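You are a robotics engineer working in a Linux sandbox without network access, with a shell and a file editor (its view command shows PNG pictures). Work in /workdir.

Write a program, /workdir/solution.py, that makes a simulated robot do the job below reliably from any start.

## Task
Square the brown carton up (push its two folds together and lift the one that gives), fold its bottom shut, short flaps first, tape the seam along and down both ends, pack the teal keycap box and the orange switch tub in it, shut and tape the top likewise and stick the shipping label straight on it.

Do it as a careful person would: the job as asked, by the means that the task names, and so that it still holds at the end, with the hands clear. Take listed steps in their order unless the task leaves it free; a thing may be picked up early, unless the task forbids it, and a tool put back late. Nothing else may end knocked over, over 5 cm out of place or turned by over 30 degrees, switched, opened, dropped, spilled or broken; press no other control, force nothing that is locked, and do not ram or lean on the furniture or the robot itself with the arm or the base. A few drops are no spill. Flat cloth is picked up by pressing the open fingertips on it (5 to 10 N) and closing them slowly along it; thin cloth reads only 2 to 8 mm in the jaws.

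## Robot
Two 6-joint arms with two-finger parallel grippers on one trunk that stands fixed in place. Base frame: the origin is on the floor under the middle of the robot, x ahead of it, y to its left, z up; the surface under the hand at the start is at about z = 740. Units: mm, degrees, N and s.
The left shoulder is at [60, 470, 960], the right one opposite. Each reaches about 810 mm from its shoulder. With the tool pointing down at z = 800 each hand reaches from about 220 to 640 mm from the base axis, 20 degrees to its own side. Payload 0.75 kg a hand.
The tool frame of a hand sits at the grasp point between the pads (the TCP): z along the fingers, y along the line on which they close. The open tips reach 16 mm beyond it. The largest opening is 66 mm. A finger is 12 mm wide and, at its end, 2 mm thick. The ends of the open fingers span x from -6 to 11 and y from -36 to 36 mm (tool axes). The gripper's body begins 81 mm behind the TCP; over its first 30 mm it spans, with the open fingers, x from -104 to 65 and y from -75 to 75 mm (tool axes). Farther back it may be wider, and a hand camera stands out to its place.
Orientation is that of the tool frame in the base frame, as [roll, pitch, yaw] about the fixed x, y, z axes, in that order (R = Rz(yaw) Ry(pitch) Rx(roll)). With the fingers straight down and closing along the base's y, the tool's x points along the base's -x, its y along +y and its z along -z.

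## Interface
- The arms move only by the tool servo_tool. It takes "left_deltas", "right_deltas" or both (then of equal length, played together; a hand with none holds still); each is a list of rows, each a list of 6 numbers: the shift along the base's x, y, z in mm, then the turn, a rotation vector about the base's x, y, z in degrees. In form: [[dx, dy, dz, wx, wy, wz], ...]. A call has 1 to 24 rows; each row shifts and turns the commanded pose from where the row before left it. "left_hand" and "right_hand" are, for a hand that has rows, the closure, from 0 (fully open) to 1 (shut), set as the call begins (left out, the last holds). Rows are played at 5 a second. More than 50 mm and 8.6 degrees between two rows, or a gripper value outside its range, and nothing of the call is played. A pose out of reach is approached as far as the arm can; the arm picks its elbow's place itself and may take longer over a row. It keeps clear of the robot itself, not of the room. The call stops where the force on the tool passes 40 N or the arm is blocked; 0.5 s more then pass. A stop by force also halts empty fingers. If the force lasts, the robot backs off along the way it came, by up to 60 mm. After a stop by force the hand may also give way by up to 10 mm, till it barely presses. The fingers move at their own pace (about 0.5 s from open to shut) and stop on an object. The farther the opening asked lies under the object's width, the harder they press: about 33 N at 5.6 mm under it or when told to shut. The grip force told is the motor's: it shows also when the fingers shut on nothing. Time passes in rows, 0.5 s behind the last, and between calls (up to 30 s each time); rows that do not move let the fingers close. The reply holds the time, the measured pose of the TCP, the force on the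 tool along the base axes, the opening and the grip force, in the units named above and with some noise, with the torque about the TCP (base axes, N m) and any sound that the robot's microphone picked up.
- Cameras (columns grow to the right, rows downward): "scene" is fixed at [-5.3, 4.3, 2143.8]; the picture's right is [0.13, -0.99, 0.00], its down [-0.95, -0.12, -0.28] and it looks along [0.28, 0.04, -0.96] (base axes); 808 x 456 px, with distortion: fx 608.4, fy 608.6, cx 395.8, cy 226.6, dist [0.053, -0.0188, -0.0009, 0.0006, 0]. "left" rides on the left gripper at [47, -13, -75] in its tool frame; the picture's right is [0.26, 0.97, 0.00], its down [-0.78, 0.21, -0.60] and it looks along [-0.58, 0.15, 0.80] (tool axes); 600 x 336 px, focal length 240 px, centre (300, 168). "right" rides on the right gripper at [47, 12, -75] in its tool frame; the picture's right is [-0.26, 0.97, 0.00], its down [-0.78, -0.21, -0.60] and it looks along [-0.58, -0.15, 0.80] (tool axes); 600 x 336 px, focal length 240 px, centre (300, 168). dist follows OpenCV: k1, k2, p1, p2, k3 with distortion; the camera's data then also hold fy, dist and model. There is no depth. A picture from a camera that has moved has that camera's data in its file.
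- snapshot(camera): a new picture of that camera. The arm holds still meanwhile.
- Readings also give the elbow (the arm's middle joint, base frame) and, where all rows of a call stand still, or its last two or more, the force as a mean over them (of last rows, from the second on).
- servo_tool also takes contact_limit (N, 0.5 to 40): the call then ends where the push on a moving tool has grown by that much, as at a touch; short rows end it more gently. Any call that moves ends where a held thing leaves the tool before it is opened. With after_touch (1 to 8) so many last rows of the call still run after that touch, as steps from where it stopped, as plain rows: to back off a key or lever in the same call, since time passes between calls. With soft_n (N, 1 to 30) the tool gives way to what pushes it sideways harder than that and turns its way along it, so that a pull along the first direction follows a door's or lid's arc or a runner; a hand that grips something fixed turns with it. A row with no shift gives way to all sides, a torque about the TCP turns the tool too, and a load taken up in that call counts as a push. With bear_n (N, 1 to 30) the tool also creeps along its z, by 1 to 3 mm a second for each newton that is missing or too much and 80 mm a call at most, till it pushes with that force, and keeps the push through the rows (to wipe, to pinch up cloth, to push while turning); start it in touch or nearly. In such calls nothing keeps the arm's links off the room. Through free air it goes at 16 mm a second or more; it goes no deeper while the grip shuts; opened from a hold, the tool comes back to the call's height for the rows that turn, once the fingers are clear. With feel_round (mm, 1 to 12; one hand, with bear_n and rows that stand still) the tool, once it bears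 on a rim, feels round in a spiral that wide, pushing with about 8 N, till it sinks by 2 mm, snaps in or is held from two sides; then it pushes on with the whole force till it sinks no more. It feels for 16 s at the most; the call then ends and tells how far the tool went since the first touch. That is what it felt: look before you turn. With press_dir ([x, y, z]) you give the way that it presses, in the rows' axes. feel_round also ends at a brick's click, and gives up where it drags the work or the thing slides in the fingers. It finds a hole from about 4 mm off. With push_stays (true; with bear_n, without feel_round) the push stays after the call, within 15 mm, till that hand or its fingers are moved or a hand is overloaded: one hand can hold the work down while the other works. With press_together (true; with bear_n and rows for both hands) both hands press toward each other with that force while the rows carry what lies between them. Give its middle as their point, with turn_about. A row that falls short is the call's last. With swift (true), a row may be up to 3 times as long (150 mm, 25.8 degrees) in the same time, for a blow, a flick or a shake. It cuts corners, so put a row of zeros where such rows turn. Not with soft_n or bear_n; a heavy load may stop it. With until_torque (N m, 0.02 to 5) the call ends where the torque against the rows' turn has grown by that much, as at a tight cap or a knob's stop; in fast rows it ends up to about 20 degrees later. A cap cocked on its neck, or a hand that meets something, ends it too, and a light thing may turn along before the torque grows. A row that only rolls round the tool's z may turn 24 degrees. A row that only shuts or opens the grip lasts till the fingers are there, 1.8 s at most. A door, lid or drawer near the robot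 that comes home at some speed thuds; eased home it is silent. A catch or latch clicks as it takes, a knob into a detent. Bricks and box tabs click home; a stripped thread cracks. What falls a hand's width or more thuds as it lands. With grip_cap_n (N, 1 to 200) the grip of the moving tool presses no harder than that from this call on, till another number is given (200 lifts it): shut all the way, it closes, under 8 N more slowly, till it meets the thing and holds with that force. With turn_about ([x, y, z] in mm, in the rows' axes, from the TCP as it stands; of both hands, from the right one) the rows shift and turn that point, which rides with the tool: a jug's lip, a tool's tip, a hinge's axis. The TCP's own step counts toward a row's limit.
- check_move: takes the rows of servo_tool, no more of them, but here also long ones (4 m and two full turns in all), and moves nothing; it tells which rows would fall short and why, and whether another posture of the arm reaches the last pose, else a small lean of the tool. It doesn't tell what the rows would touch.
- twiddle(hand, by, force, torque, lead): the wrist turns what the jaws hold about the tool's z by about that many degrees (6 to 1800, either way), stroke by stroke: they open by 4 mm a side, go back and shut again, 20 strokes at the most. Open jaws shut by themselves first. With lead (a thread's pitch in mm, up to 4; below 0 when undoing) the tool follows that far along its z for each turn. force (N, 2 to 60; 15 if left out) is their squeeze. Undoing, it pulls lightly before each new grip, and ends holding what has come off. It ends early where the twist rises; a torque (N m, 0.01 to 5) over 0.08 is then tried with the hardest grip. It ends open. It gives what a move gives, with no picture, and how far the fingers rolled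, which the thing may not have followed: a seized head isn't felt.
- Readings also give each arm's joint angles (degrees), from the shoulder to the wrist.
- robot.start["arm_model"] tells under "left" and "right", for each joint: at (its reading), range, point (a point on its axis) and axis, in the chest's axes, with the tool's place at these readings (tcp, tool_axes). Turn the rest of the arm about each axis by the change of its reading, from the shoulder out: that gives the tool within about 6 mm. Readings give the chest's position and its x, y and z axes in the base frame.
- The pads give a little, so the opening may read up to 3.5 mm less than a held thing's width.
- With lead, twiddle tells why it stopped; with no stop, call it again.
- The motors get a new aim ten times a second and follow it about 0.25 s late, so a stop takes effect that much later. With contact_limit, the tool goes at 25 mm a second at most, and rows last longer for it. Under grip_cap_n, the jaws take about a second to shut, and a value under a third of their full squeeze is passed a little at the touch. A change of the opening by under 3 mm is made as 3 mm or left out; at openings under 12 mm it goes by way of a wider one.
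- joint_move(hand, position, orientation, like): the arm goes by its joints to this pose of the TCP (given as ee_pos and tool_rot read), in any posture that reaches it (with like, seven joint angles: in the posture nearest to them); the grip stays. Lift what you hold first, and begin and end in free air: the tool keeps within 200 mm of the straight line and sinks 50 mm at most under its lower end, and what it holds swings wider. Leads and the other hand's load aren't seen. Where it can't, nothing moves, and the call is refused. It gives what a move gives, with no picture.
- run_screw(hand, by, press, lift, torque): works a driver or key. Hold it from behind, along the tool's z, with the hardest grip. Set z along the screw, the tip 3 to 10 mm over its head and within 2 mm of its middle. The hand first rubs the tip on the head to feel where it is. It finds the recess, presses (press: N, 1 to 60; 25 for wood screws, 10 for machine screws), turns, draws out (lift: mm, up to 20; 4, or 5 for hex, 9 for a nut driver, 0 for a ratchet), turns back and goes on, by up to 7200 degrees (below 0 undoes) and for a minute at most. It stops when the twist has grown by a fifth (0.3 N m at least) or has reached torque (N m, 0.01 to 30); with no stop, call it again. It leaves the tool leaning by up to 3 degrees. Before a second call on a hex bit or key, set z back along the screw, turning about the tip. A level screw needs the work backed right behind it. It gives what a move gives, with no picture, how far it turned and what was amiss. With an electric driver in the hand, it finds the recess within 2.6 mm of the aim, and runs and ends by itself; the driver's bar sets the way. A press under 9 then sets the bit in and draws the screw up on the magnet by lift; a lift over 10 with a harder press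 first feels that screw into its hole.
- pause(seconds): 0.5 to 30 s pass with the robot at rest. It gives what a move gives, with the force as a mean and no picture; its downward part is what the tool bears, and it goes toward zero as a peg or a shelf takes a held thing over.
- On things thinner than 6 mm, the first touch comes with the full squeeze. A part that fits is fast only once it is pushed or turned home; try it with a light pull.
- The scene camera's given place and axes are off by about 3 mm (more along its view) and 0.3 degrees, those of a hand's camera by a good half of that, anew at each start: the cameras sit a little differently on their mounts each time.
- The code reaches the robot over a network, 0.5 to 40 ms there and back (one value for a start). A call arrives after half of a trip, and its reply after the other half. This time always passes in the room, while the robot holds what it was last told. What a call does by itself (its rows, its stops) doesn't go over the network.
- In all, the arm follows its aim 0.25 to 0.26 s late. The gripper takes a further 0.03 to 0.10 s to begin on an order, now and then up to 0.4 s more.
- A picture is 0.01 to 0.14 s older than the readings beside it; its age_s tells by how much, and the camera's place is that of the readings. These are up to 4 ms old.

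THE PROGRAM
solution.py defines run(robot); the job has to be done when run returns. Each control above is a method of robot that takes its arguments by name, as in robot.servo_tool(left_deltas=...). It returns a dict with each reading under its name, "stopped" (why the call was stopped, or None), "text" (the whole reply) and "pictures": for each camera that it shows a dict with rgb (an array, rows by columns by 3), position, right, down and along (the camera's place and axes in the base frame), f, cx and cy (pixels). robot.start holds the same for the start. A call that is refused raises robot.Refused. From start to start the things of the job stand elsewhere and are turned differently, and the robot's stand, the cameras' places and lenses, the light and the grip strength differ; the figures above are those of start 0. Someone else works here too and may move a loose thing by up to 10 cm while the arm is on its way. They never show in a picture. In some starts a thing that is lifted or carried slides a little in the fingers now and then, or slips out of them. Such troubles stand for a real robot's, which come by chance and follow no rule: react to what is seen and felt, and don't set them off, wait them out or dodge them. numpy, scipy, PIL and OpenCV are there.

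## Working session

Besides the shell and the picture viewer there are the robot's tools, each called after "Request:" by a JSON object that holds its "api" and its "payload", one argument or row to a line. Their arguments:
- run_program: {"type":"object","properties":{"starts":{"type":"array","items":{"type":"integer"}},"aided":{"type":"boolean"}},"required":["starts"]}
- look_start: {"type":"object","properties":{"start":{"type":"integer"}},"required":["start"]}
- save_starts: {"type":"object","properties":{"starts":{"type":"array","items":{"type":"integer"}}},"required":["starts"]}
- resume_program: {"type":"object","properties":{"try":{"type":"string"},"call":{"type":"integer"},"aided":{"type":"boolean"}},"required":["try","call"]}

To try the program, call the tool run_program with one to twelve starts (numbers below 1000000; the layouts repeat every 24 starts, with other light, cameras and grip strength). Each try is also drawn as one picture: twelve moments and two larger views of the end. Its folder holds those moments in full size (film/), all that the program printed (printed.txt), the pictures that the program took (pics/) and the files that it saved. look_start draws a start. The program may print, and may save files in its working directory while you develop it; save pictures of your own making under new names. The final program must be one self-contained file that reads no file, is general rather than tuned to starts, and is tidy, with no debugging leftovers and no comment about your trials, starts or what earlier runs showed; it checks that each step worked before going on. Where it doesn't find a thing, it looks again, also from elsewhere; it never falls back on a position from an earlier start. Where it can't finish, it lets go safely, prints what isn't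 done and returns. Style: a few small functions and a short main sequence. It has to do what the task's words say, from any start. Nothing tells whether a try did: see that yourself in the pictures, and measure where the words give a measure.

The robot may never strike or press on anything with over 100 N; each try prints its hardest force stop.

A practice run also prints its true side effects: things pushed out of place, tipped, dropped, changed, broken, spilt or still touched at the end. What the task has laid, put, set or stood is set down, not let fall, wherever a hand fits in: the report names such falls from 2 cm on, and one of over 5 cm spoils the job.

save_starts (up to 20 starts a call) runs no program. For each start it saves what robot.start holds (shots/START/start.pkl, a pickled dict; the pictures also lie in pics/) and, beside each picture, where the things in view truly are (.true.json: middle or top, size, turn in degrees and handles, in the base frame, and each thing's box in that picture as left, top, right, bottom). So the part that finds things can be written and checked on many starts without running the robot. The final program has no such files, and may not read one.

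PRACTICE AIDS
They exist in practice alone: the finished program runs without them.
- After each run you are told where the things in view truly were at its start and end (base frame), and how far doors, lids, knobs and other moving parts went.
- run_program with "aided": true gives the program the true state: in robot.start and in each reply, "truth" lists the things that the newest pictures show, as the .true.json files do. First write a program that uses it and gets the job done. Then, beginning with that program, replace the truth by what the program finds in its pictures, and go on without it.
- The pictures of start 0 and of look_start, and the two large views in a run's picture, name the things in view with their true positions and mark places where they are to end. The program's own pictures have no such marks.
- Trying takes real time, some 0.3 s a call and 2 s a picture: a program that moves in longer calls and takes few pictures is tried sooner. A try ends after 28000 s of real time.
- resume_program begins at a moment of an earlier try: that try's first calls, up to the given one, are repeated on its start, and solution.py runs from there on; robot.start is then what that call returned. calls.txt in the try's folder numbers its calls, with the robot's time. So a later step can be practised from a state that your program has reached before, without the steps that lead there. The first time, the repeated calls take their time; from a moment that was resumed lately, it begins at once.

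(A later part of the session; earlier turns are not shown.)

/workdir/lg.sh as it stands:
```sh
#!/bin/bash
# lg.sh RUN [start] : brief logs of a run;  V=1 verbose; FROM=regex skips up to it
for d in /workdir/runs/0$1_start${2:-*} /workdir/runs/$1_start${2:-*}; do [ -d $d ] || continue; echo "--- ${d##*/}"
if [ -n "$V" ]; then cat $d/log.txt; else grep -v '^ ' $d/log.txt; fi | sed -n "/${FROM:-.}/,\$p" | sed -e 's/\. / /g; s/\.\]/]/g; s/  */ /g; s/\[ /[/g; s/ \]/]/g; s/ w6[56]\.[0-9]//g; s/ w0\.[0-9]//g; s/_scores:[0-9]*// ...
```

```bash
cd /workdir; V=1 FROM='gain' W=190 ./lg.sh 81 3 | head -120
```

```text
--- 081_start3
gain 0.4
 #147 push_folds:1375 l[408 273 756] e[1 0 -1] F[0 5 -2] r[349 -61 769] e[-4 3 -2] F[0 0 3] bw=178
 #148 push_folds:1376 l[408 287 757] e[-1 1 -1] F[5 -2 -4] r[350 -75 770] e[-1 3 -3] F[4 6 -4] bw=178
 #149 push_folds:1356 l[408 288 765] e[-1 1 -2] F[4 -2 -5] r[350 -77 777] e[-1 1 -5] F[3 4 -5] bw=178
 #150 push_folds:1358 l[407 281 754] e[-1 2 -2] F[-3 1 2] r[353 -69 768] e[1 1 -3] F[-3 -5 3] bw=178
fold miss [2.2 3.3] span 373.5
 #151 push_folds:1376 l[407 288 758] e[-2 1 -3] F[3 0 -4] r[350 -77 771] e[-1 1 -6] F[4 6 -4] bw=178
 #152 push_folds:1356 l[408 288 767] e[-1 1 -2] F[6 -2 -5] r[349 -79 777] e[-2 -2 -8] F[1 1 -4] bw=178
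 #153 push_folds:1358 l[406 281 757] e[-1 2 -2] F[-4 1 3] r[354 -68 773] e[2 2 -1] F[-4 -5 2] bw=178
fold miss [-0.2 -2.2] span 373.1
 #154 push_folds:1358 l[407 273 757] e[1 0 -2] F[-3 5 3] r[354 -62 773] e[0 2 -2] F[-2 -7 4] bw=178
fold miss [-0.6 -1.7] span 359.9
 #155 push_folds:1358 l[408 273 757] e[1 0 -2] F[0 22 4] r[353 -62 773] e[0 2 -2] F[-3 -20 4] bw=178
fold miss [-0.3 -2] span 360.0
 #156 push_folds:1369 l[408 273 757] e[1 -1 -2] F[2 22 1] r[353 -62 775] e[-1 0 -23] F[5 -12 -6] bw=177
 #157 push_folds:1369 l[406 272 756] e[-1 -2 -2] F[-1 21 2] r[352 -63 780] e[-2 -1 -18] F[0 -15 -5] bw=175 lw=4 rw=4
 #158 push_folds:1369 l[406 270 757] e[-1 -3 -1] F[2 19 1] r[351 -64 782] e[-3 -2 -16] F[0 -17 -5] bw=174 lw=5 rw=5
 #159 push_folds:1369 l[406 270 757] e[-1 -4 -1] F[3 20 1] r[351 -64 787] e[-3 -2 -10] F[-1 -18 -4] bw=172 lw=7 rw=7
 #160 push_folds:1369 l[406 269 756] e[-1 -4 -2] F[2 19 1] r[351 -64 793] e[-3 -1 -5] F[-1 -19 -3] bw=170 lw=9 rw=9
 #161 push_folds:1370 l[404 270 756] e[-3 -5 -2] F[4 16 1] r[352 -62 802] e[-5 -18 -41] F[-3 -20 -3] bw=166 lw=13 rw=13
 #162 push_folds:1370 l[405 271 756] e[-2 -4 -2] F[1 16 0] r[353 -59 811] e[-3 -15 -32] F[-3 -18 -2] bw=163 lw=16 rw=16
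 #163 push_folds:1370 l[404 272 756] e[-3 -2 -2] F[0 14 3] r[355 -56 820] e[-1 -11 -24] F[-2 -18 -1] bw=159 lw=20 rw=20
 #164 push_folds:1370 l[405 273 755] e[-2 -2 -3] F[0 13 3] r[356 -52 826] e[0 -8 -17] F[-2 -17 0] bw=157 lw=22 rw=22
 #165 push_folds:1370 l[405 274 755] e[-2 -1 -3] F[0 11 2] r[358 -49 834] e[1 -4 -9] F[-3 -15 0] bw=153 lw=26 rw=26
 #166 push_folds:1370 l[406 274 757] e[-2 -1 -1] F[2 9 1] r[358 -45 843] e[1 0 0] F[-1 -10 -2] bw=149 lw=30 rw=30
gain 12.0
 #167 push_folds:1373 l[408 280 754] e[0 2 -1] F[-2 2 1] r[371 91 913] e[4 1 10] F[0 -9 4] bw=88 lw=91 rw=91
 #168 wedge_open:1383 r[371 91 913] e[3 2 15] F[-1 -6 20] bw=88 lw=91 rw=91
 #169 wedge_open:1384 l[410 314 817] e[-3 1 -3] F[1 0 -4] bw=89 lw=90 rw=90
 #170 wedge_open:1385 l[315 329 832] e[-2 -1 -1] F[4 0 -3] bw=89 lw=90 rw=90
 #171 wedge_open:1386 l[311 313 793] e[-2 1 0] F[-2 1 3] bw=89 lw=90 rw=90
 #172 wedge_open:1387 l[310 296 791] e[-49 65 -4] F[3 3 -5] bw=89 lbf=3 lw=90 rw=90
 #173 wedge_open:1387 l[308 275 792] e[-51 45 -3] F[1 5 -6] bw=89 lbf=26 lw=90 rw=90
 #174 wedge_open:1387 l[315 253 791] e[-45 22 -3] F[0 4 -6] bw=89 lbf=51 lw=90 rw=90
 #175 wedge_open:1387 l[336 235 793] e[-24 4 -1] F[-5 3 -2] bw=89 lbf=81 lw=90 rw=90
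 #176 wedge_open:1387 l[361 235 796] e[1 4 1] F[-5 3 2] bw=91 lbf=84 lw=88 rw=88
 #177 wedge_open:1389 l[315 328 832] e[-1 -2 -1] F[0 0 -4] bw=91 lbf=41 lw=88 rw=88
 #178 wedge_open:1390 r[368 83 928] e[-1 2 -5] F[3 11 -1] bw=95 lbf=41 lw=84 rw=84
 #179 wedge_open:1391 r[362 47 974] e[0 3 -4] F[5 15 2] bw=95 lbf=41 lw=84 rw=84
 plan views_of_carton:1001 l 19
 plan views_of_carton:1001 r 19
 #180 views_of_carton:1001 l[363 342 1148] e[3 2 -3] F[0 0 -2] bw=95 lbf=41 lw=84 rw=84
 #181 views_of_carton:1001 r[348 -48 1117] e[0 2 -4] F[7 7 3] bw=95 lbf=41 lw=84 rw=84
 #182 views_of_carton:1001 bw=95 lbf=41 lw=84 rw=84
 #183 PIC 31 scene
 #184 PIC 32 left
 #185 PIC 33 right
carton #185 P31 q0.29 [407 166 -108 7 48 -3 0 3] true [394 162 -108 19 nan 0 nan 0]
lying err [-2 -1 -1] 5.900000000000006
 #186 stage:2220 bw=95 lbf=41 lw=84 rw=84
== square_up call 186 t 263 cpu 35 grip 33.4 MB 605
 plan stand_up:1409 l 8
 plan stand_up:1409 r 8
 #187 stand_up:1415 l[446 315 952] e[0 -1 -1] F[0 0 2] bw=95 lbf=41 lw=84 rw=84
 #188 stand_up:1415 r[332 18 979] e[-10 18 29] F[1 0 1] bw=95 lbf=41 lw=84 rw=84
 #189 stand_up:1415 r[343 2 949] e[1 1 -1] F[1 0 2] bw=95 lbf=41 lw=84 rw=84
 #190 stand_up:1416 l[446 316 836] e[1 0 0] F[-6 0 3] r[340 3 829] e[-1 2 -1] F[-3 -3 4] bw=95 lbf=41 lw=84 rw=84
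 #191 stand_up:1417 l[438 285 835] e[6 12 -1] F[7 17 -6] r[357 43 828] e[2 0 -3] F[-9 -24 6] bw=95 lbf=41 lw=84 rw=84
 #192 stand_up:1419 l[434 279 950] e[-7 5 67] F[4 12 -3] r[356 43 947] e[-10 -1 59] F[0 -6 -4] bw=89 lbf=41 lw=90 rw=90
 #193 stand_up:1419 l[434 279 949] e[-8 5 66] F[4 12 0] r[357 42 946] e[-9 -1 58] F[0 -8 -4] bw=88 lbf=41 lw=91 rw=91
 #194 stand_up:1419 l[444 279 882] e[3 6 -1] F[-2 13 3] r[371 41 880] e[6 -3 -7] F[-8 -19 4] bw=90 lbf=41 lw=89 rw=89
 #195 stand_up:1420 l[443 279 868] e[0 0 0] F[-5 0 2] r[368 38 869] e[4 0 -4] F[4 5 -6] bw=95 lbf=41 lw=84 rw=84
 #196 stand_up:1421 l[444 320 949] e[-2 -1 -1] F[6 0 -4] r[341 0 952] e[0 3 -2] F[3 4 -5] bw=95 lbf=41 lw=84 rw=84
 plan views_of_carton:1001 l 19
 plan views_of_carton:1001 r 19
 #197 views_of_carton:1001 l[361 343 1149] e[0 1 -1] F[0 0 -3] bw=95 lbf=41 lw=84 rw=84
 #198 views_of_carton:1001 r[270 19 1088] e[-79 67 -33] F[0 0 -2] bw=95 lbf=41 lw=84 rw=84
 #199 views_of_carton:1001 r[349 -45 1119] e[0 2 -2] F[0 0 -3] bw=95 lbf=41 lw=84 rw=84
 #200 views_of_carton:1001 bw=95 lbf=41 lw=84 rw=84
 #201 PIC 34 scene
 #202 PIC 35 left
 #203 PIC 36 right
carton #203 P34 q0.26 [396 163 74 6 44 -2 0 0] 
 #204 stage:2220 C319,192,-106 bw=95 lbf=41 lw=84 rw=84
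== stand_up call 204 t 305 cpu 39 grip 33.4 MB 615
 plan tuck_short_flaps:1611 l 19
 plan tuck_short_flaps:1611 r 18
 #205 push_flaps:1532 l[427 296 955] e[-2 1 -4] F[0 0 2] C319,192,-106 bw=95 lbf=41 lw=84 rw=84
 #206 push_flaps:1532 r[363 14 1023] e[0 1 -2] F[0 0 3] C319,192,-106 bw=95 lbf=41 lw=84 rw=84
 #207 push_flaps:1533 l[427 294 907] e[-1 1 -2] F[0 0 2] r[364 16 973] e[0 1 -1] F[0 1 3] C319,192,-106 bw=95 lbf=41 lw=84 rw=84
 #208 push_flaps:1534 l[418 277 905] e[-3 1 -4] F[-5 4 0] r[376 50 971] e[0 2 -2] F[-5 -11 0] C321,192,-105 bw=96 lbf=41 lw=83 rbf=7 rw=83
MOVED brown carton back wall ([464.0, 137.0, 862.0], 208) [496.0, 147.0, 861.0] #209 push_flaps:1534 [array([-42, 147, 43], dtype=int32), array([-79, -62, 95], dtype=int32)]
 #209 push_flaps:1534 l[421 284 905] e[0 7 -4] F[0 6 0] r[384 74 957] e[-3 0 -1] F[-5 -16 1] C349,191,-90 bw=106 fbf=-12 lbf=42 lw=73 rbf=18 rw=73
 #210 push_flaps:1534 l[422 286 905] e[1 9 -4] F[-1 6 0] r[393 86 943] e[1 1 5] F[-5 -14 5] C371,198,-80 bbf=-4 bw=121 fbf=-15 lbf=30 lw=58 rbf=11 rw=58
 #211 push_flaps:1534 l[419 280 905] e[-2 3 -4] F[-2 3 0] r[386 93 909] e[-8 3 -6] F[1 0 3] C373,197,-77 bw=129 fbf=-10 lbf=19 lw=51 rbf=5 rw=51
 #212 push_flaps:1534 l[419 279 905] e[-2 2 -4] F[-2 2 0] r[383 90 888] e[-9 5 -5] F[1 5 1] C373,196,-78 bw=128 fbf=-10 lbf=18 lw=51 rbf=5 rw=51
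 #213 push_flaps:1535 C372,196,-78 bw=128 fbf=-10 lbf=18 lw=51 rbf=5 rw=51
 #214 push_flaps:1535 l[428 296 959] e[-1 1 0] F[0 -1 -3] r[385 81 1004] e[-4 4 -3] F[0 0 -3] C375,189,-75 bw=126 fbf=-9 lbf=18 lw=53 rbf=5 rw=53
 plan views_of_carton:1001 l 19
 plan views_of_carton:1001 r 19
 #215 views_of_carton:1001 l[368 342 1153] e[-1 1 2] F[0 -1 -2] C375,189,-75 bw=126 fbf=-9 lbf=18 lw=53 rbf=5 rw=53
 #216 views_of_carton:1001 r[355 -46 1118] e[-3 3 -3] F[4 6 1] C375,189,-75 bw=126 fbf=-9 lbf=18 lw=53 rbf=5 rw=53
 #217 views_of_carton:1001 C375,189,-75 bw=126 fbf=-9 lbf=18 lw=53 rbf=5 rw=53
 #218 PIC 37 scene
 #219 PIC 38 left
 #220 PIC 39 right
carton #220 P37 q0.30 [453 158 105 36 19 -12 7 -2] 
 plan tuck_short_flaps:1611 l 18
plan tuck_short_flaps:1611 r -999
TROUBLE fold_flaps the right hand cannot get to where it is needed #220 [('fold_flaps', 2102), ('tuck_short_flaps', 1611)]
 #221 withdraw:1043 l[368 342 1157] e[-1 1 7] F[1 0 0] C375,189,-75 bw=126 fbf=-9 lbf=18 lw=53 rbf=5 rw=53
 #222 withdraw:1044 l[379 384 1208] e[-2 0 0] F[-6 0 -5] C375,189,-75 bw=126 fbf=-9 lbf=18 lw=53 rbf=5 rw=53
 #223 withdraw:1043 r[354 -48 1122] e[-3 1 1] F[1 0 0] C375,189,-75 bw=126 fbf=-9 lbf=18 lw=53 rbf=5 rw=53
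 #224 withdraw:1044 r[363 -89 1175] e[-1 1 -2] F[0 0 -4] C375,189,-75 bw=126 fbf=-9 lbf=18 lw=53 rbf=5 rw=53
 plan views_of_carton:1001 l 18
 plan views_of_carton:1001 r 19
 #225 views_of_carton:1001 l[423 337 1150] e[-2 1 -1] F[0 0 2] C375,189,-75 bw=126 fbf=-9 lbf=18 lw=53 rbf=5 rw=53
 #226 views_of_carton:1001 r[412 -52 1121] e[-1 2 0] F[-9 -6 -5] C375,189,-75 bw=126 fbf=-9 lbf=18 lw=53 rbf=5 rw=53
 #227 views_of_carton:1001 C375,189,-75 bw=126 fbf=-9 lbf=18 lw=53 rbf=5 rw=53
 #228 PIC 40 scene
 #229 PIC 41 left
 #230 PIC 42 right
carton #230 P40 q0.30 [452 158 105 37 19 -11 6 -3] 
 plan tuck_short_flaps:1611 l 18
plan tuck_short_flaps:1611 r -999
TROUBLE fold_flaps the right hand cannot get to where it is needed #230 [('fold_flaps', 2102), ('tuck_short_flaps', 1611)]
 #231 withdraw:1043 l[424 337 1148] e[-2 1 -3] F[0 0 2] C375,189,-75 bw=126 fbf=-9 lbf=18 lw=53 rbf=5 rw=53
 #232 withdraw:1044 l[435 378 1202] e[-1 -1 0] F[-9 0 -7] C375,189,-75 bw=126 fbf=-9 lbf=18 lw=53 rbf=5 rw=53
 #233 withdraw:1043 r[414 -50 1122] e[0 3 1] F[-7 -5 -4] C375,189,-75 bw=126 fbf=-9 lbf=18 lw=53 rbf=5 rw=53
```

```bash
cd /workdir; for s in 4 5 6; do V=1 W=170 ./lg.sh 81 $s | grep -E '^---|wedge_open:138[37]|wedge_open:139|^== s|^carton|push_flaps:153[34]' | head -28 | sed -E 's/ (lw|rw)=[-0-9]+//g; s/push_flaps:/pf/; s/wedge_open:/wo/'; done
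```

```text
--- 081_start4
== survey call 69 t 114 cpu 27 grip 0.2 MB 579
 #226 wo1383 r[407 73 915] e[2 3 17] F[2 4 24] bw=87
 #230 wo1387 l[351 278 792] e[-47 66 -2] F[4 2 -5] bw=88 lbf=3
 #231 wo1387 l[349 260 791] e[-49 47 -3] F[3 5 -6] bw=88 lbf=24
 #232 wo1387 l[355 236 792] e[-44 24 -3] F[2 3 -6] bw=88 lbf=49
 #233 wo1387 l[375 218 792] e[-23 6 -2] F[-5 2 -3] bw=88 lbf=79
 #234 wo1387 l[402 217 796] e[3 5 2] F[-6 3 4] bw=90 lbf=81
 #236 wo1390 r[403 65 931] e[-2 2 -3] F[0 -3 -3] bw=96 lbf=40
 #237 wo1391 r[398 28 981] e[1 2 0] F[7 15 1] bw=96 lbf=40
carton #243 P45 q0.32 [448 145 -109 7 50 -2 0 -2] 
== square_up call 244 t 382 cpu 51 grip 20.6 MB 683
carton #259 P48 q0.31 [436 141 74 7 41 -4 0 -1] 
== stand_up call 260 t 417 cpu 54 grip 20.6 MB 683
 #263 pf1533 l[466 274 910] e[0 3 2] F[1 0 1] r[406 -6 975] e[1 1 0] F[1 1 2] C357,169,-106 bw=96 lbf=40
 #264 pf1534 l[458 256 907] e[-2 1 -2] F[-3 2 1] r[416 25 973] e[-2 1 -1] F[-6 -11 -1] C357,170,-106 bw=96 lbf=40 rbf=5
MOVED brown carton ([357.0, 170.0, 861.0], 264) [387.0, 167.0, 863.0] #265 pf1534 [array([104, 92, 46], dtype=int32), array([70, -119, 97], dtype=int32)]
MOVED brown carton back wall ([500.0, 113.0, 861.0], 264) [534.0, 122.0, 863.0] #265 pf1534 [array([-38, 149, 46], dtype=int32), array([-72, -62, 97], dtype=int3
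 #265 pf1534 l[461 262 907] e[1 7 -2] F[-2 5 1] r[427 50 958] e[-1 -1 0] F[-7 -16 0] C387,167,-90 bw=107 fbf=-12 lbf=41 rbf=16
 #266 pf1534 l[462 265 907] e[2 9 -2] F[-2 6 2] r[435 61 937] e[1 -2 -1] F[-7 -16 2] C409,174,-79 bw=121 fbf=-13 lbf=27 rbf=8
 #267 pf1534 l[461 264 907] e[2 9 -2] F[-2 4 1] r[437 68 920] e[1 1 5] F[1 -1 8] C414,177,-77 bw=126 fbf=-12 lbf=23 rbf=4
 #268 pf1534 l[461 264 907] e[1 8 -2] F[-4 4 1] r[438 69 919] e[5 7 26] F[4 6 13] C415,178,-76 bw=128 fbf=-12 lbf=22 rbf=4
carton #276 P51 q0.34 [495 151 104 31 21 -11 6 -2] 
--- 081_start5
== survey call 69 t 115 cpu 27 grip 0.2 MB 553
 #168 wo1383 r[360 91 912] e[2 0 15] F[3 7 25] bw=88
 #172 wo1387 l[305 296 790] e[-46 64 -4] F[4 3 -5] bw=89 lbf=4
 #173 wo1387 l[301 277 789] e[-50 45 -5] F[1 5 -5] bw=89 lbf=27
 #174 wo1387 l[307 253 790] e[-44 20 -5] F[0 3 -7] bw=89 lbf=54
 #175 wo1387 l[329 239 790] e[-21 7 -4] F[-4 3 -1] bw=90 lbf=72
 #176 wo1387 l[353 238 792] e[3 6 -3] F[-4 4 -1] bw=92 lbf=76
 #178 wo1390 r[357 81 930] e[-1 1 -2] F[7 17 0] bw=97 lbf=38
 #179 wo1391 r[348 41 978] e[-2 -1 -2] F[5 15 2] bw=97 lbf=38
carton #185 P33 q0.29 [403 167 -112 7 50 -3 1 1] true [389 162 -112 20 nan 0 nan 0]
== square_up call 186 t 279 cpu 40 grip 33.7 MB 672
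carton #202 P36 q0.32 [391 166 69 6 41 -3 1 1] 
== stand_up call 203 t 318 cpu 44 grip 33.7 MB 672
 #206 pf1533 l[432 292 910] e[-3 -1 1] F[1 0 2] r[344 18 973] e[-1 -4 -2] F[0 0 3] C323,200,-112 bw=96 lbf=38
 #207 pf1534 l[424 276 909] e[-2 -1 0] F[0 1 1] r[359 51 969] e[-3 -1 -4] F[-6 -10 -1] C323,200,-111 bw=97 lbf=38 rbf=4
 #208 pf1534 l[427 283 909] e[1 6 0] F[3 2 2] r[371 76 955] e[-4 -2 -3] F[-7 -15 0] C355,194,-94 bw=109 fbf=-13 lbf=39 rbf=14
 #209 pf1534 l[430 290 909] e[4 13 0] F[0 7 4] r[374 87 933] e[-7 -2 -4] F[-8 -17 2] C365,207,-91 bbf=-3 bw=118 fbf=-12 lbf=28 rbf=12
 #210 pf1534 l[432 295 909] e[6 18 0] F[2 9 6] r[374 93 914] e[-9 1 -1] F[-3 -5 9] C370,216,-91 bw=123 fbf=-13 lbf=26
 #211 pf1534 l[433 296 909] e[6 19 0] F[3 7 6] r[374 93 913] e[-5 6 20] F[0 -1 15] C371,217,-91 bw=123 fbf=-13 lbf=25
carton #219 P39 q0.27 [433 170 89 29 23 -8 73 -3] true [434 172 87 27 24 -10 2 -1]
 #222 pf1533 l[430 296 975] e[0 2 -1] F[1 0 3] r[435 23 908] e[0 -2 -1] F[0 0 3] C367,207,-92 bw=118 fbf=-10 lbf=24
 #223 pf1534 l[416 271 961] e[0 1 -1] F[10 0 2] r[445 37 905] e[1 -3 -4] F[-9 -11 -1] C361,199,-91 bw=115 fbf=-8 lbf=23
 #224 pf1534 l[413 264 949] e[4 7 4] F[8 4 13] r[444 37 904] e[0 -4 -4] F[-9 -11 -1] C358,196,-91 bw=114 fbf=-15 lbf=35
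 #225 pf1534 l[412 260 940] e[7 10 12] F[3 7 20] r[444 37 904] e[0 -4 -4] F[-8 -12 0] C358,195,-91 bw=114 fbf=-23 lbf=48
 #226 pf1534 l[412 257 935] e[8 7 26] F[2 8 36] r[444 37 904] e[0 -4 -4] F[-8 -11 0] C358,194,-91 bw=113 fbf=-32 lbf=58
carton #234 P42 q0.32 [428 167 89 22 39 -16 2 -3] 
 #237 pf1533 l[423 305 908] e[-1 -1 -1] F[1 0 2] r[428 15 976] e[-1 -1 -1] F[1 1 4] C357,194,-91 bw=111 fbf=-14 lbf=37
--- 081_start6
== survey call 69 t 114 cpu 26 grip 0.2 MB 585
 #205 wo1383 r[356 90 914] e[0 4 16] F[-1 -4 25] bw=88
 #209 wo1387 l[305 295 789] e[-47 67 -5] F[3 2 -4] bw=89 lbf=4
 #210 wo1387 l[302 274 789] e[-50 46 -6] F[2 5 -6] bw=89 lbf=26
 #211 wo1387 l[308 252 789] e[-43 24 -5] F[0 3 -7] bw=89 lbf=50
 #212 wo1387 l[330 233 789] e[-22 5 -5] F[-2 1 -5] bw=89 lbf=80
 #213 wo1387 l[350 231 790] e[-2 3 -5] F[-5 3 -3] bw=89 lbf=90
 #215 wo1390 r[355 80 933] e[1 1 -1] F[7 19 0] bw=95 lbf=44
 #216 wo1391 r[348 43 983] e[0 2 0] F[4 14 1] bw=95 lbf=44
carton #222 P41 q0.32 [390 160 -106 6 47 -7 -1 0] 
== square_up call 223 t 315 cpu 43 grip 22.1 MB 704
carton #239 P44 q0.29 [380 155 75 6 45 -2 0 -1] 
== stand_up call 240 t 354 cpu 47 grip 22.1 MB 704
 #243 pf1533 l[408 287 908] e[-2 1 -1] F[0 0 2] r[347 7 976] e[-1 0 1] F[1 0 3] C310,183,-106 bw=95 lbf=44
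 #244 pf1534 l[401 270 906] e[-3 1 -3] F[-5 3 1] r[358 41 973] e[-3 1 -1] F[-5 -11 -1] C311,182,-106 bw=95 lbf=44 rbf=4
 #245 pf1534 l[406 276 906] e[2 7 -3] F[-6 7 0] r[369 66 957] e[-2 0 0] F[-7 -16 0] C336,181,-94 bw=104 fbf=-11 lbf=44 rbf=20
 #246 pf1534 l[409 283 906] e[6 15 -3] F[0 9 2] r[375 76 939] e[0 -3 2] F[-8 -17 5] C351,191,-88 bbf=-7 bw=113 fbf=-14 lbf=35 rbf=22
 #247 pf1534 l[413 292 906] e[9 23 -3] F[-2 12 2] r[375 80 915] e[-2 -3 0] F[-1 -6 9] C357,205,-87 bw=119 fbf=-14 lbf=30 rbf=8
carton #255 P47 q0.32 [435 180 87 28 27 -10 6 -3] 
 #258 pf1533 l[431 304 975] e[0 2 -1] F[1 0 2] r[424 33 977] e[-1 1 2] F[2 1 3] C371,215,-92 bw=118 fbf=-10 lbf=25 rbf=7
 #259 pf1534 l[417 283 961] e[0 4 0] F[9 0 2] r[438 63 972] e[-5 2 2] F[-9 -15 -2] C369,212,-92 bbf=-4 bw=117 fbf=-11 lbf=26 rbf=14
 #260 pf1534 l[413 272 952] e[2 4 7] F[2 5 12] r[449 86 959] e[-6 3 6] F[-12 -20 2] C368,210,-92 bbf=-19 bw=117 fbf=-20 lbf=41 rbf=40
 #261 pf1534 l[412 266 942] e[5 4 14] F[3 4 23] r[455 96 948] e[-6 4 14] F[-16 -24 10] C370,210,-93 bbf=-31 btf=3 bw=116 fbf=-32 lbf=55 rbf=54
 #262 pf1534 l[422 266 938] e[16 4 28] F[4 5 31] r[460 104 942] e[-3 8 30] F[-1 -5 15] C375,209,-94 bbf=-31 btf=11 bw=111 fbf=-33 ftf=-7 lbf=61 rbf=60
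```

```bash
cd /workdir; cat s2/c_plan.py; grep -n "class Carton" -A75 s2/e_see.py
```

```text
# ---------------------------------------------------------------- keeping clear

TIP = vec(2.5, 0, 16)


def block(T, low, high):
    """An obstacle: the box between two corners in the frame T."""
    return T @ pose(np.add(low, high) / 2), np.abs(np.subtract(high, low)) / 2


def bar(a, b, radius):
    return block(pose(a, aim(b - a, (0.1, 1, 0.2))), (-radius, -radius, -radius), (radius, radius, norm(b - a) + radius))


def hand_blocks(T, opening=0):
    wide = opening / 2 + 22
    return [block(T, (-20, -wide, -73), (20, wide, 0)), block(T, (-22, -77, -97), (22, 77, -71)),
            block(T, (0, -28, -97), (65, 28, -68)), block(T, (-124, -26, -145), (0, 26, -92)),
            block(T, (-42, -42, -230), (42, 42, -97))]


def arm_blocks(arm):
    elbow, wrist, T = chain(arm.side, arm.q + arm.offsets)
    held = [block(T, sphere[:3] - sphere[3], sphere[:3] + sphere[3]) for sphere in arm.held]
    return [bar(shoulder(arm.side), elbow, 50), bar(elbow, wrist, 40)] + hand_blocks(T, arm.opening) + held


def hand_spheres(arm, opening):
    """Spheres (x, y, z, radius) that cover the hand, but for its fingertips."""
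    finger = [(7, 4, -6, 6), (11, 9, -24, 10), (16, 13, -44, 13), (10, 13, -62, 14)]
    spheres = [(i * x, j * (y + opening / 2), z, r) for x, y, z, r in finger for i in (1, -1) for j in (1, -1)]
    spheres += [(x, y, -84, 15) for x in (-9, 9) for y in (-62, -31, 0, 31, 62)]
    spheres += [(30, -13 * arm.side, -85, 10), (51, -13 * arm.side, -82, 14), (-50, 0, -124, 14), (-80, 0, -122, 24),
                (-102, 0, -112, 24), (-12, 0, -120, 36), (0, 0, -160, 42), (0, 0, -200, 42)]
    return np.array(spheres, float)


def distances(points, blocks):
    """How far each point is from the nearest block."""
    least = np.full(points.shape[:-1], 999.0)
    for T, half in blocks:
        x, y, z = np.moveaxis(np.abs((points - origin(T)) @ T[:3, :3]) - half, -1, 0)
        outside = np.sqrt(np.maximum(x, 0) ** 2 + np.maximum(y, 0) ** 2 + np.maximum(z, 0) ** 2)
        least = np.minimum(least, outside + np.minimum(np.maximum(np.maximum(x, y), z), 0))
    return least


def gaps(arm, q, spheres, blocks, weights=1.0):
    """The least gap that postures leave between the blocks and the forearm or some spheres on the hand."""
    elbow, wrist, T = chain(arm.side, q)
    forearm = distances(np.linspace(wrist, elbow, 6), blocks).min(0) - 35
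    return np.minimum(forearm, ((distances(apply(T, spheres[:, :3]), blocks) - spheres[:, 3]) * weights).min(-1))


def surroundings(rig, but=()):
    """The furniture and the things on the table, without the carton."""
    things = [block(T, *box) for name, T in rig.places.items() if name not in but for box in THINGS[name].boxes]
    return rig.furniture + things


def margins(rig, arm, choices, obstacles=(), opening=0, but=(), flipped=False, held=()):
    """For lists of tool poses, how clear each keeps of the joints' ends and of the obstacles, less some for strain.

    obstacles holds a list of further blocks for each of the first poses of a list."""
    q, spheres = joints(arm.side, choices, flipped), np.r_[hand_spheres(arm, opening), np.reshape(held, (-1, 4))]
    weights = np.ones(len(spheres))
    weights[:16] = 90 / (16 - spheres[:16, 2])  # a small gap will do near the fingertips
    score = np.minimum(3 * room(q).min(-1) - 12, 20)
    reached = (room(q).min(-1) > 1.5) & (np.abs(np.diff(q, axis=-2)) < 120).all((-1, -2))
    for i, near in itertools.zip_longest(range(choices.shape[-3]), obstacles, fillvalue=[]):
        score[reached] = np.minimum(score[reached], gaps(arm, q[reached, i], spheres, surroundings(rig, but) + near, weights))
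    return np.where(reached, score - np.abs(np.abs(q[..., 3:]) - vec(0, 60, 0)).max(-2).sum(-1) / 60, -999)


def pick_best(arm, scores):
    plan_note(arm, scores)  # DEV
    if scores.max() < -40:
        raise Failed(f"the {arm.name} hand cannot get to where it is needed")
    return scores.argmax()


def best_of(rig, arm, choices, *details, cost=0.0):
    """The number of the list of tool poses with the best margin."""
    return pick_best(arm, margins(rig, arm, np.asarray(choices), *details) - cost)


def best_poses(rig, arm, choices, *details, **more):
    return choices[best_of(rig, arm, choices, *details, **more)]


def tip_at(point, axes, tip=TIP):
    return pose(point - axes @ tip, axes)


def leaning(*tilts):
    """Tool axes that lean every way and are rolled every way."""
    tilt, way, spin = combinations(tilts, range(0, 360, 15), range(0, 360, 30))
    return rot_z(way) @ rot_y(180 - tilt) @ rot_z(spin)


def best_axes(rig, arm, poses_for, obstacles, tilts):
    """The best way to lean the shut hand, for the list of poses that poses_for makes of tool axes."""
    axes = leaning(*tilts)
    return axes[best_of(rig, arm, np.stack(poses_for(axes), 1), obstacles)]


def route(rig, arm, goal, opening):
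    """Postures on a short and clear way to a posture, and the gap by which that way is worse than its ends."""
    blocks = surroundings(rig) + arm_blocks(rig.other(arm)) + (rig.carton.blocks() if rig.carton else [])
    spheres = np.r_[hand_spheres(arm, opening), arm.held, [(2, -opening / 2, 10, 7), (2, opening / 2, 10, 7)]]
    start, ends = arm.posture, forward(arm.side, np.array([arm.posture, goal]))
    wanted = min(20, gaps(arm, np.array([start, goal]), spheres, blocks).min() - 1)
    for count, lift, stray in ((1, 0, 0), (30, 120, 0), (60, 220, 12), (150, 280, 30)):
        chance = np.random.default_rng(count)
        lifted = arm.joints(shifted(ends, chance.uniform((-.3, -.3, 0), (.3, .3, 1), (count, 2, 3)) * lift))
        middle = lifted.mean(1) + chance.normal(0, stray, (count, 6)) * vec(1, 1, 1, .5, .5, .5)
        ways = np.stack(np.broadcast_arrays(start, lifted[:, 0], middle, lifted[:, 1], goal), 1)
        q = np.linspace(ways[:, :-1], ways[:, 1:], 9 if lift else 16)
        clear = gaps(arm, q, spheres, blocks)
        worst = np.where(room(q[..., 1:, :]).min((0, 2)) > 0, clear.min((0, 2)) - wanted, -99)
        cost = np.abs(np.diff(ways, axis=1))[..., :5].sum((1, 2)) / 20 + np.maximum(25 - clear, 0).mean((0, 2))
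        best = (cost - 20 * np.minimum(worst, 0)).argmin()
        if worst[best] >= 0:
            break
    return ways[best, 1:] if lift else [goal], min(worst[best], 0) + max(wanted - 4, 0)


def travel(rig, goals, opening=None):
    """Bring each arm in turn to its pose, round whatever is in the way, and set the fingers meanwhile."""
    waiting = list(goals)
    for _ in range(2 * len(goals)):
        arm = waiting.pop(0)
        width = opening[arm] if isinstance(opening, dict) else opening
        way, margin = route(rig, arm, arm.joints(goals[arm]), max(width or 0, arm.opening))
        route_note(arm, way, margin)  # DEV
        if margin < -6 or waiting and gaps(arm, way[-1], hand_spheres(arm, OPEN), arm_blocks(waiting[0])) < 10:
            waiting.append(arm)
            continue
        arm.trim = np.zeros(6)
        rig.follow({arm: list(forward(arm.side, np.array(way)))}, by_joints=True, step=40, turn=7.5,
                   grips=None if width is None else {arm: width})
        if arm.adrift:
            rig.jump(arm, arm.posture)
        if not waiting:
            return
    raise Failed(f"the {waiting[0].name} arm finds no clear way")
247:class Carton:
248-    """The standing carton: its place, its height, how far it is out of square and the angles of its upper flaps."""
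249-
250-    def __init__(self, place, top, skew=0, flaps=(0, 0, 0, 0)):
251-        self.top, self.skew, self.flaps = top, skew, np.array(flaps, float)
252-        self.frame = level(*origin(place)[:2], yaw_of(place), TABLE + top)
253-        self.sizes = [(157, 6 - top), (218, 3 - top)] * 2 + [(146, FLAP), (214, FLAP)] * 2
254-
255-    def panels(self, x, y, yaw, skew, *flaps):
256-        """Frames of the walls and of the flaps, with x outward and y along the hinge."""
257-        across = 77 * vec(sin(skew), cos(skew), 0)
258-        hinges = [pose((107, 0, -6), rot_z(-skew)), pose(across - 3 * UP, rot_z(90)),
259-                  pose((-107, 0, -6), rot_z(180 - skew)), pose(-across - 3 * UP, rot_z(270))]
260-        hinges = [level(x, y, yaw, TABLE + self.top) @ hinge for hinge in hinges]
261-        return np.stack(hinges + [hinge @ pose(axes=rot_y(-angle)) for hinge, angle in zip(hinges, flaps)], -3)
262-
263-    def state(self):
264-        return np.r_[origin(self.frame)[:2], yaw_of(self.frame), self.skew, self.flaps]
265-
266-    def flap(self, which, angle):
267-        return self.panels(*self.state())[which] @ pose(axes=rot_y(-angle))
268-
269-    def blocks(self, which=range(8)):
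270-        frames = self.panels(*self.state())
271-        return [block(frames[i], (-2, -self.sizes[i][0] / 2, 0), (2, self.sizes[i][0] / 2, self.sizes[i][1])) for i in which]
272-
273-    def model(self, states):
274-        frames, dashes = self.panels(*states.T), []
275-        for i, (width, height) in enumerate(self.sizes):
276-            outline = rectangle(0, height, -width / 2, width / 2, 2 * (i < 4))[:, ::-1]
277-            dashes.append(placed(frames[:, i], dashed(outline[:4] if i > 3 else np.roll(outline[:4], 1, 0))))
278-        return np.concatenate(dashes, 1), frames
279-
280-    def fitted(self, views, shift, turn, skew, flaps):
281-        def doubt(states):
282-            angles = states[:, 4:]
283-            return (8 * (1 - np.exp(-((angles - self.flaps) / 20) ** 2)) + np.maximum(angles - 92, 0)).sum(1)
284-
285-        groups = [(0, 1, 2), (0, 1, 2, 3), (3,)] + [(4,), (5,), (6,), (7,)] * bool(flaps)
286-        state, quality = fit(views, self.model, self.state(), (shift, shift, turn, skew, *[flaps] * 4), groups, self.sizes, doubt)
287-        return type(self)(level(*state[:3]), self.top, state[3], state[4:]), quality
288-
289-    def sought(self, views, skew=5):
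290-        """The carton as some views show it, even if it has been moved; None if it does not fit them."""
291-        flaps, enough = (90, 0.2) if self.flaps.min() < 90 else (0, 0.17)
292-        found = [self.fitted(views, 25, 10, skew, flaps)]
293-        if found[0][1] < enough + 0.035:
294-            states = self.state() + np.random.default_rng(0).uniform(-1, 1, (16, 1500, 8)) * vec(190, 190, 60, 0, 0, 0, 0, 0)
295-            scores = np.array([support(views, self.model(some)[0], None, (), 9)[0] for some in states])
296-            hopeful = states.reshape(-1, 8)[np.argsort(-scores.ravel())[:60]]
297-            while len(hopeful) and len(found) < 6:
298-                found.append(type(self)(level(*hopeful[0, :3]), self.top, self.skew, self.flaps).fitted(views, 22, 10, skew, flaps))
299-                hopeful = hopeful[norm(hopeful - hopeful[0]) > 25]
300-        carton, quality = max(found, key=lambda pair: pair[1])
301-        carton_note(self, carton, quality, len(views))  # DEV
302-        return carton if quality > enough else None
303-
304-
305-class LyingCarton(Carton):
306-    """The squared carton as it lies on a long wall. Its place is that of the middle of this wall."""
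307-
308-    def panels(self, x, y, yaw, *angles):
309-        frames = super().panels(0, 0, 0, *angles)
310-        hinge = level(x, y, yaw) @ pose((0, -47, 2), rot_x(90) @ rot_z(270))
311-        return (hinge @ inverse(frames[..., LEFT, :, :]))[..., None, :, :] @ frames
312-
313-
314-def views_of_carton(rig, arms, distance=400, ways=(75, 90, 105)):
315-    """Pictures of the carton from above and from the sides of some arms."""
316-    at = origin(rig.carton.frame) - 15 * UP
317-    return views_from(rig, {arm: vantage(rig, arm, at, distance, (35, 45), np.multiply(ways, -arm.side)) for arm in arms})
318-
319-
320-def observe(rig, skew=5):
321-    """Look at the carton and bring what is known of it up to date. Returns the pictures."""
322-    for look in ((), (440, (45, 60))):
```

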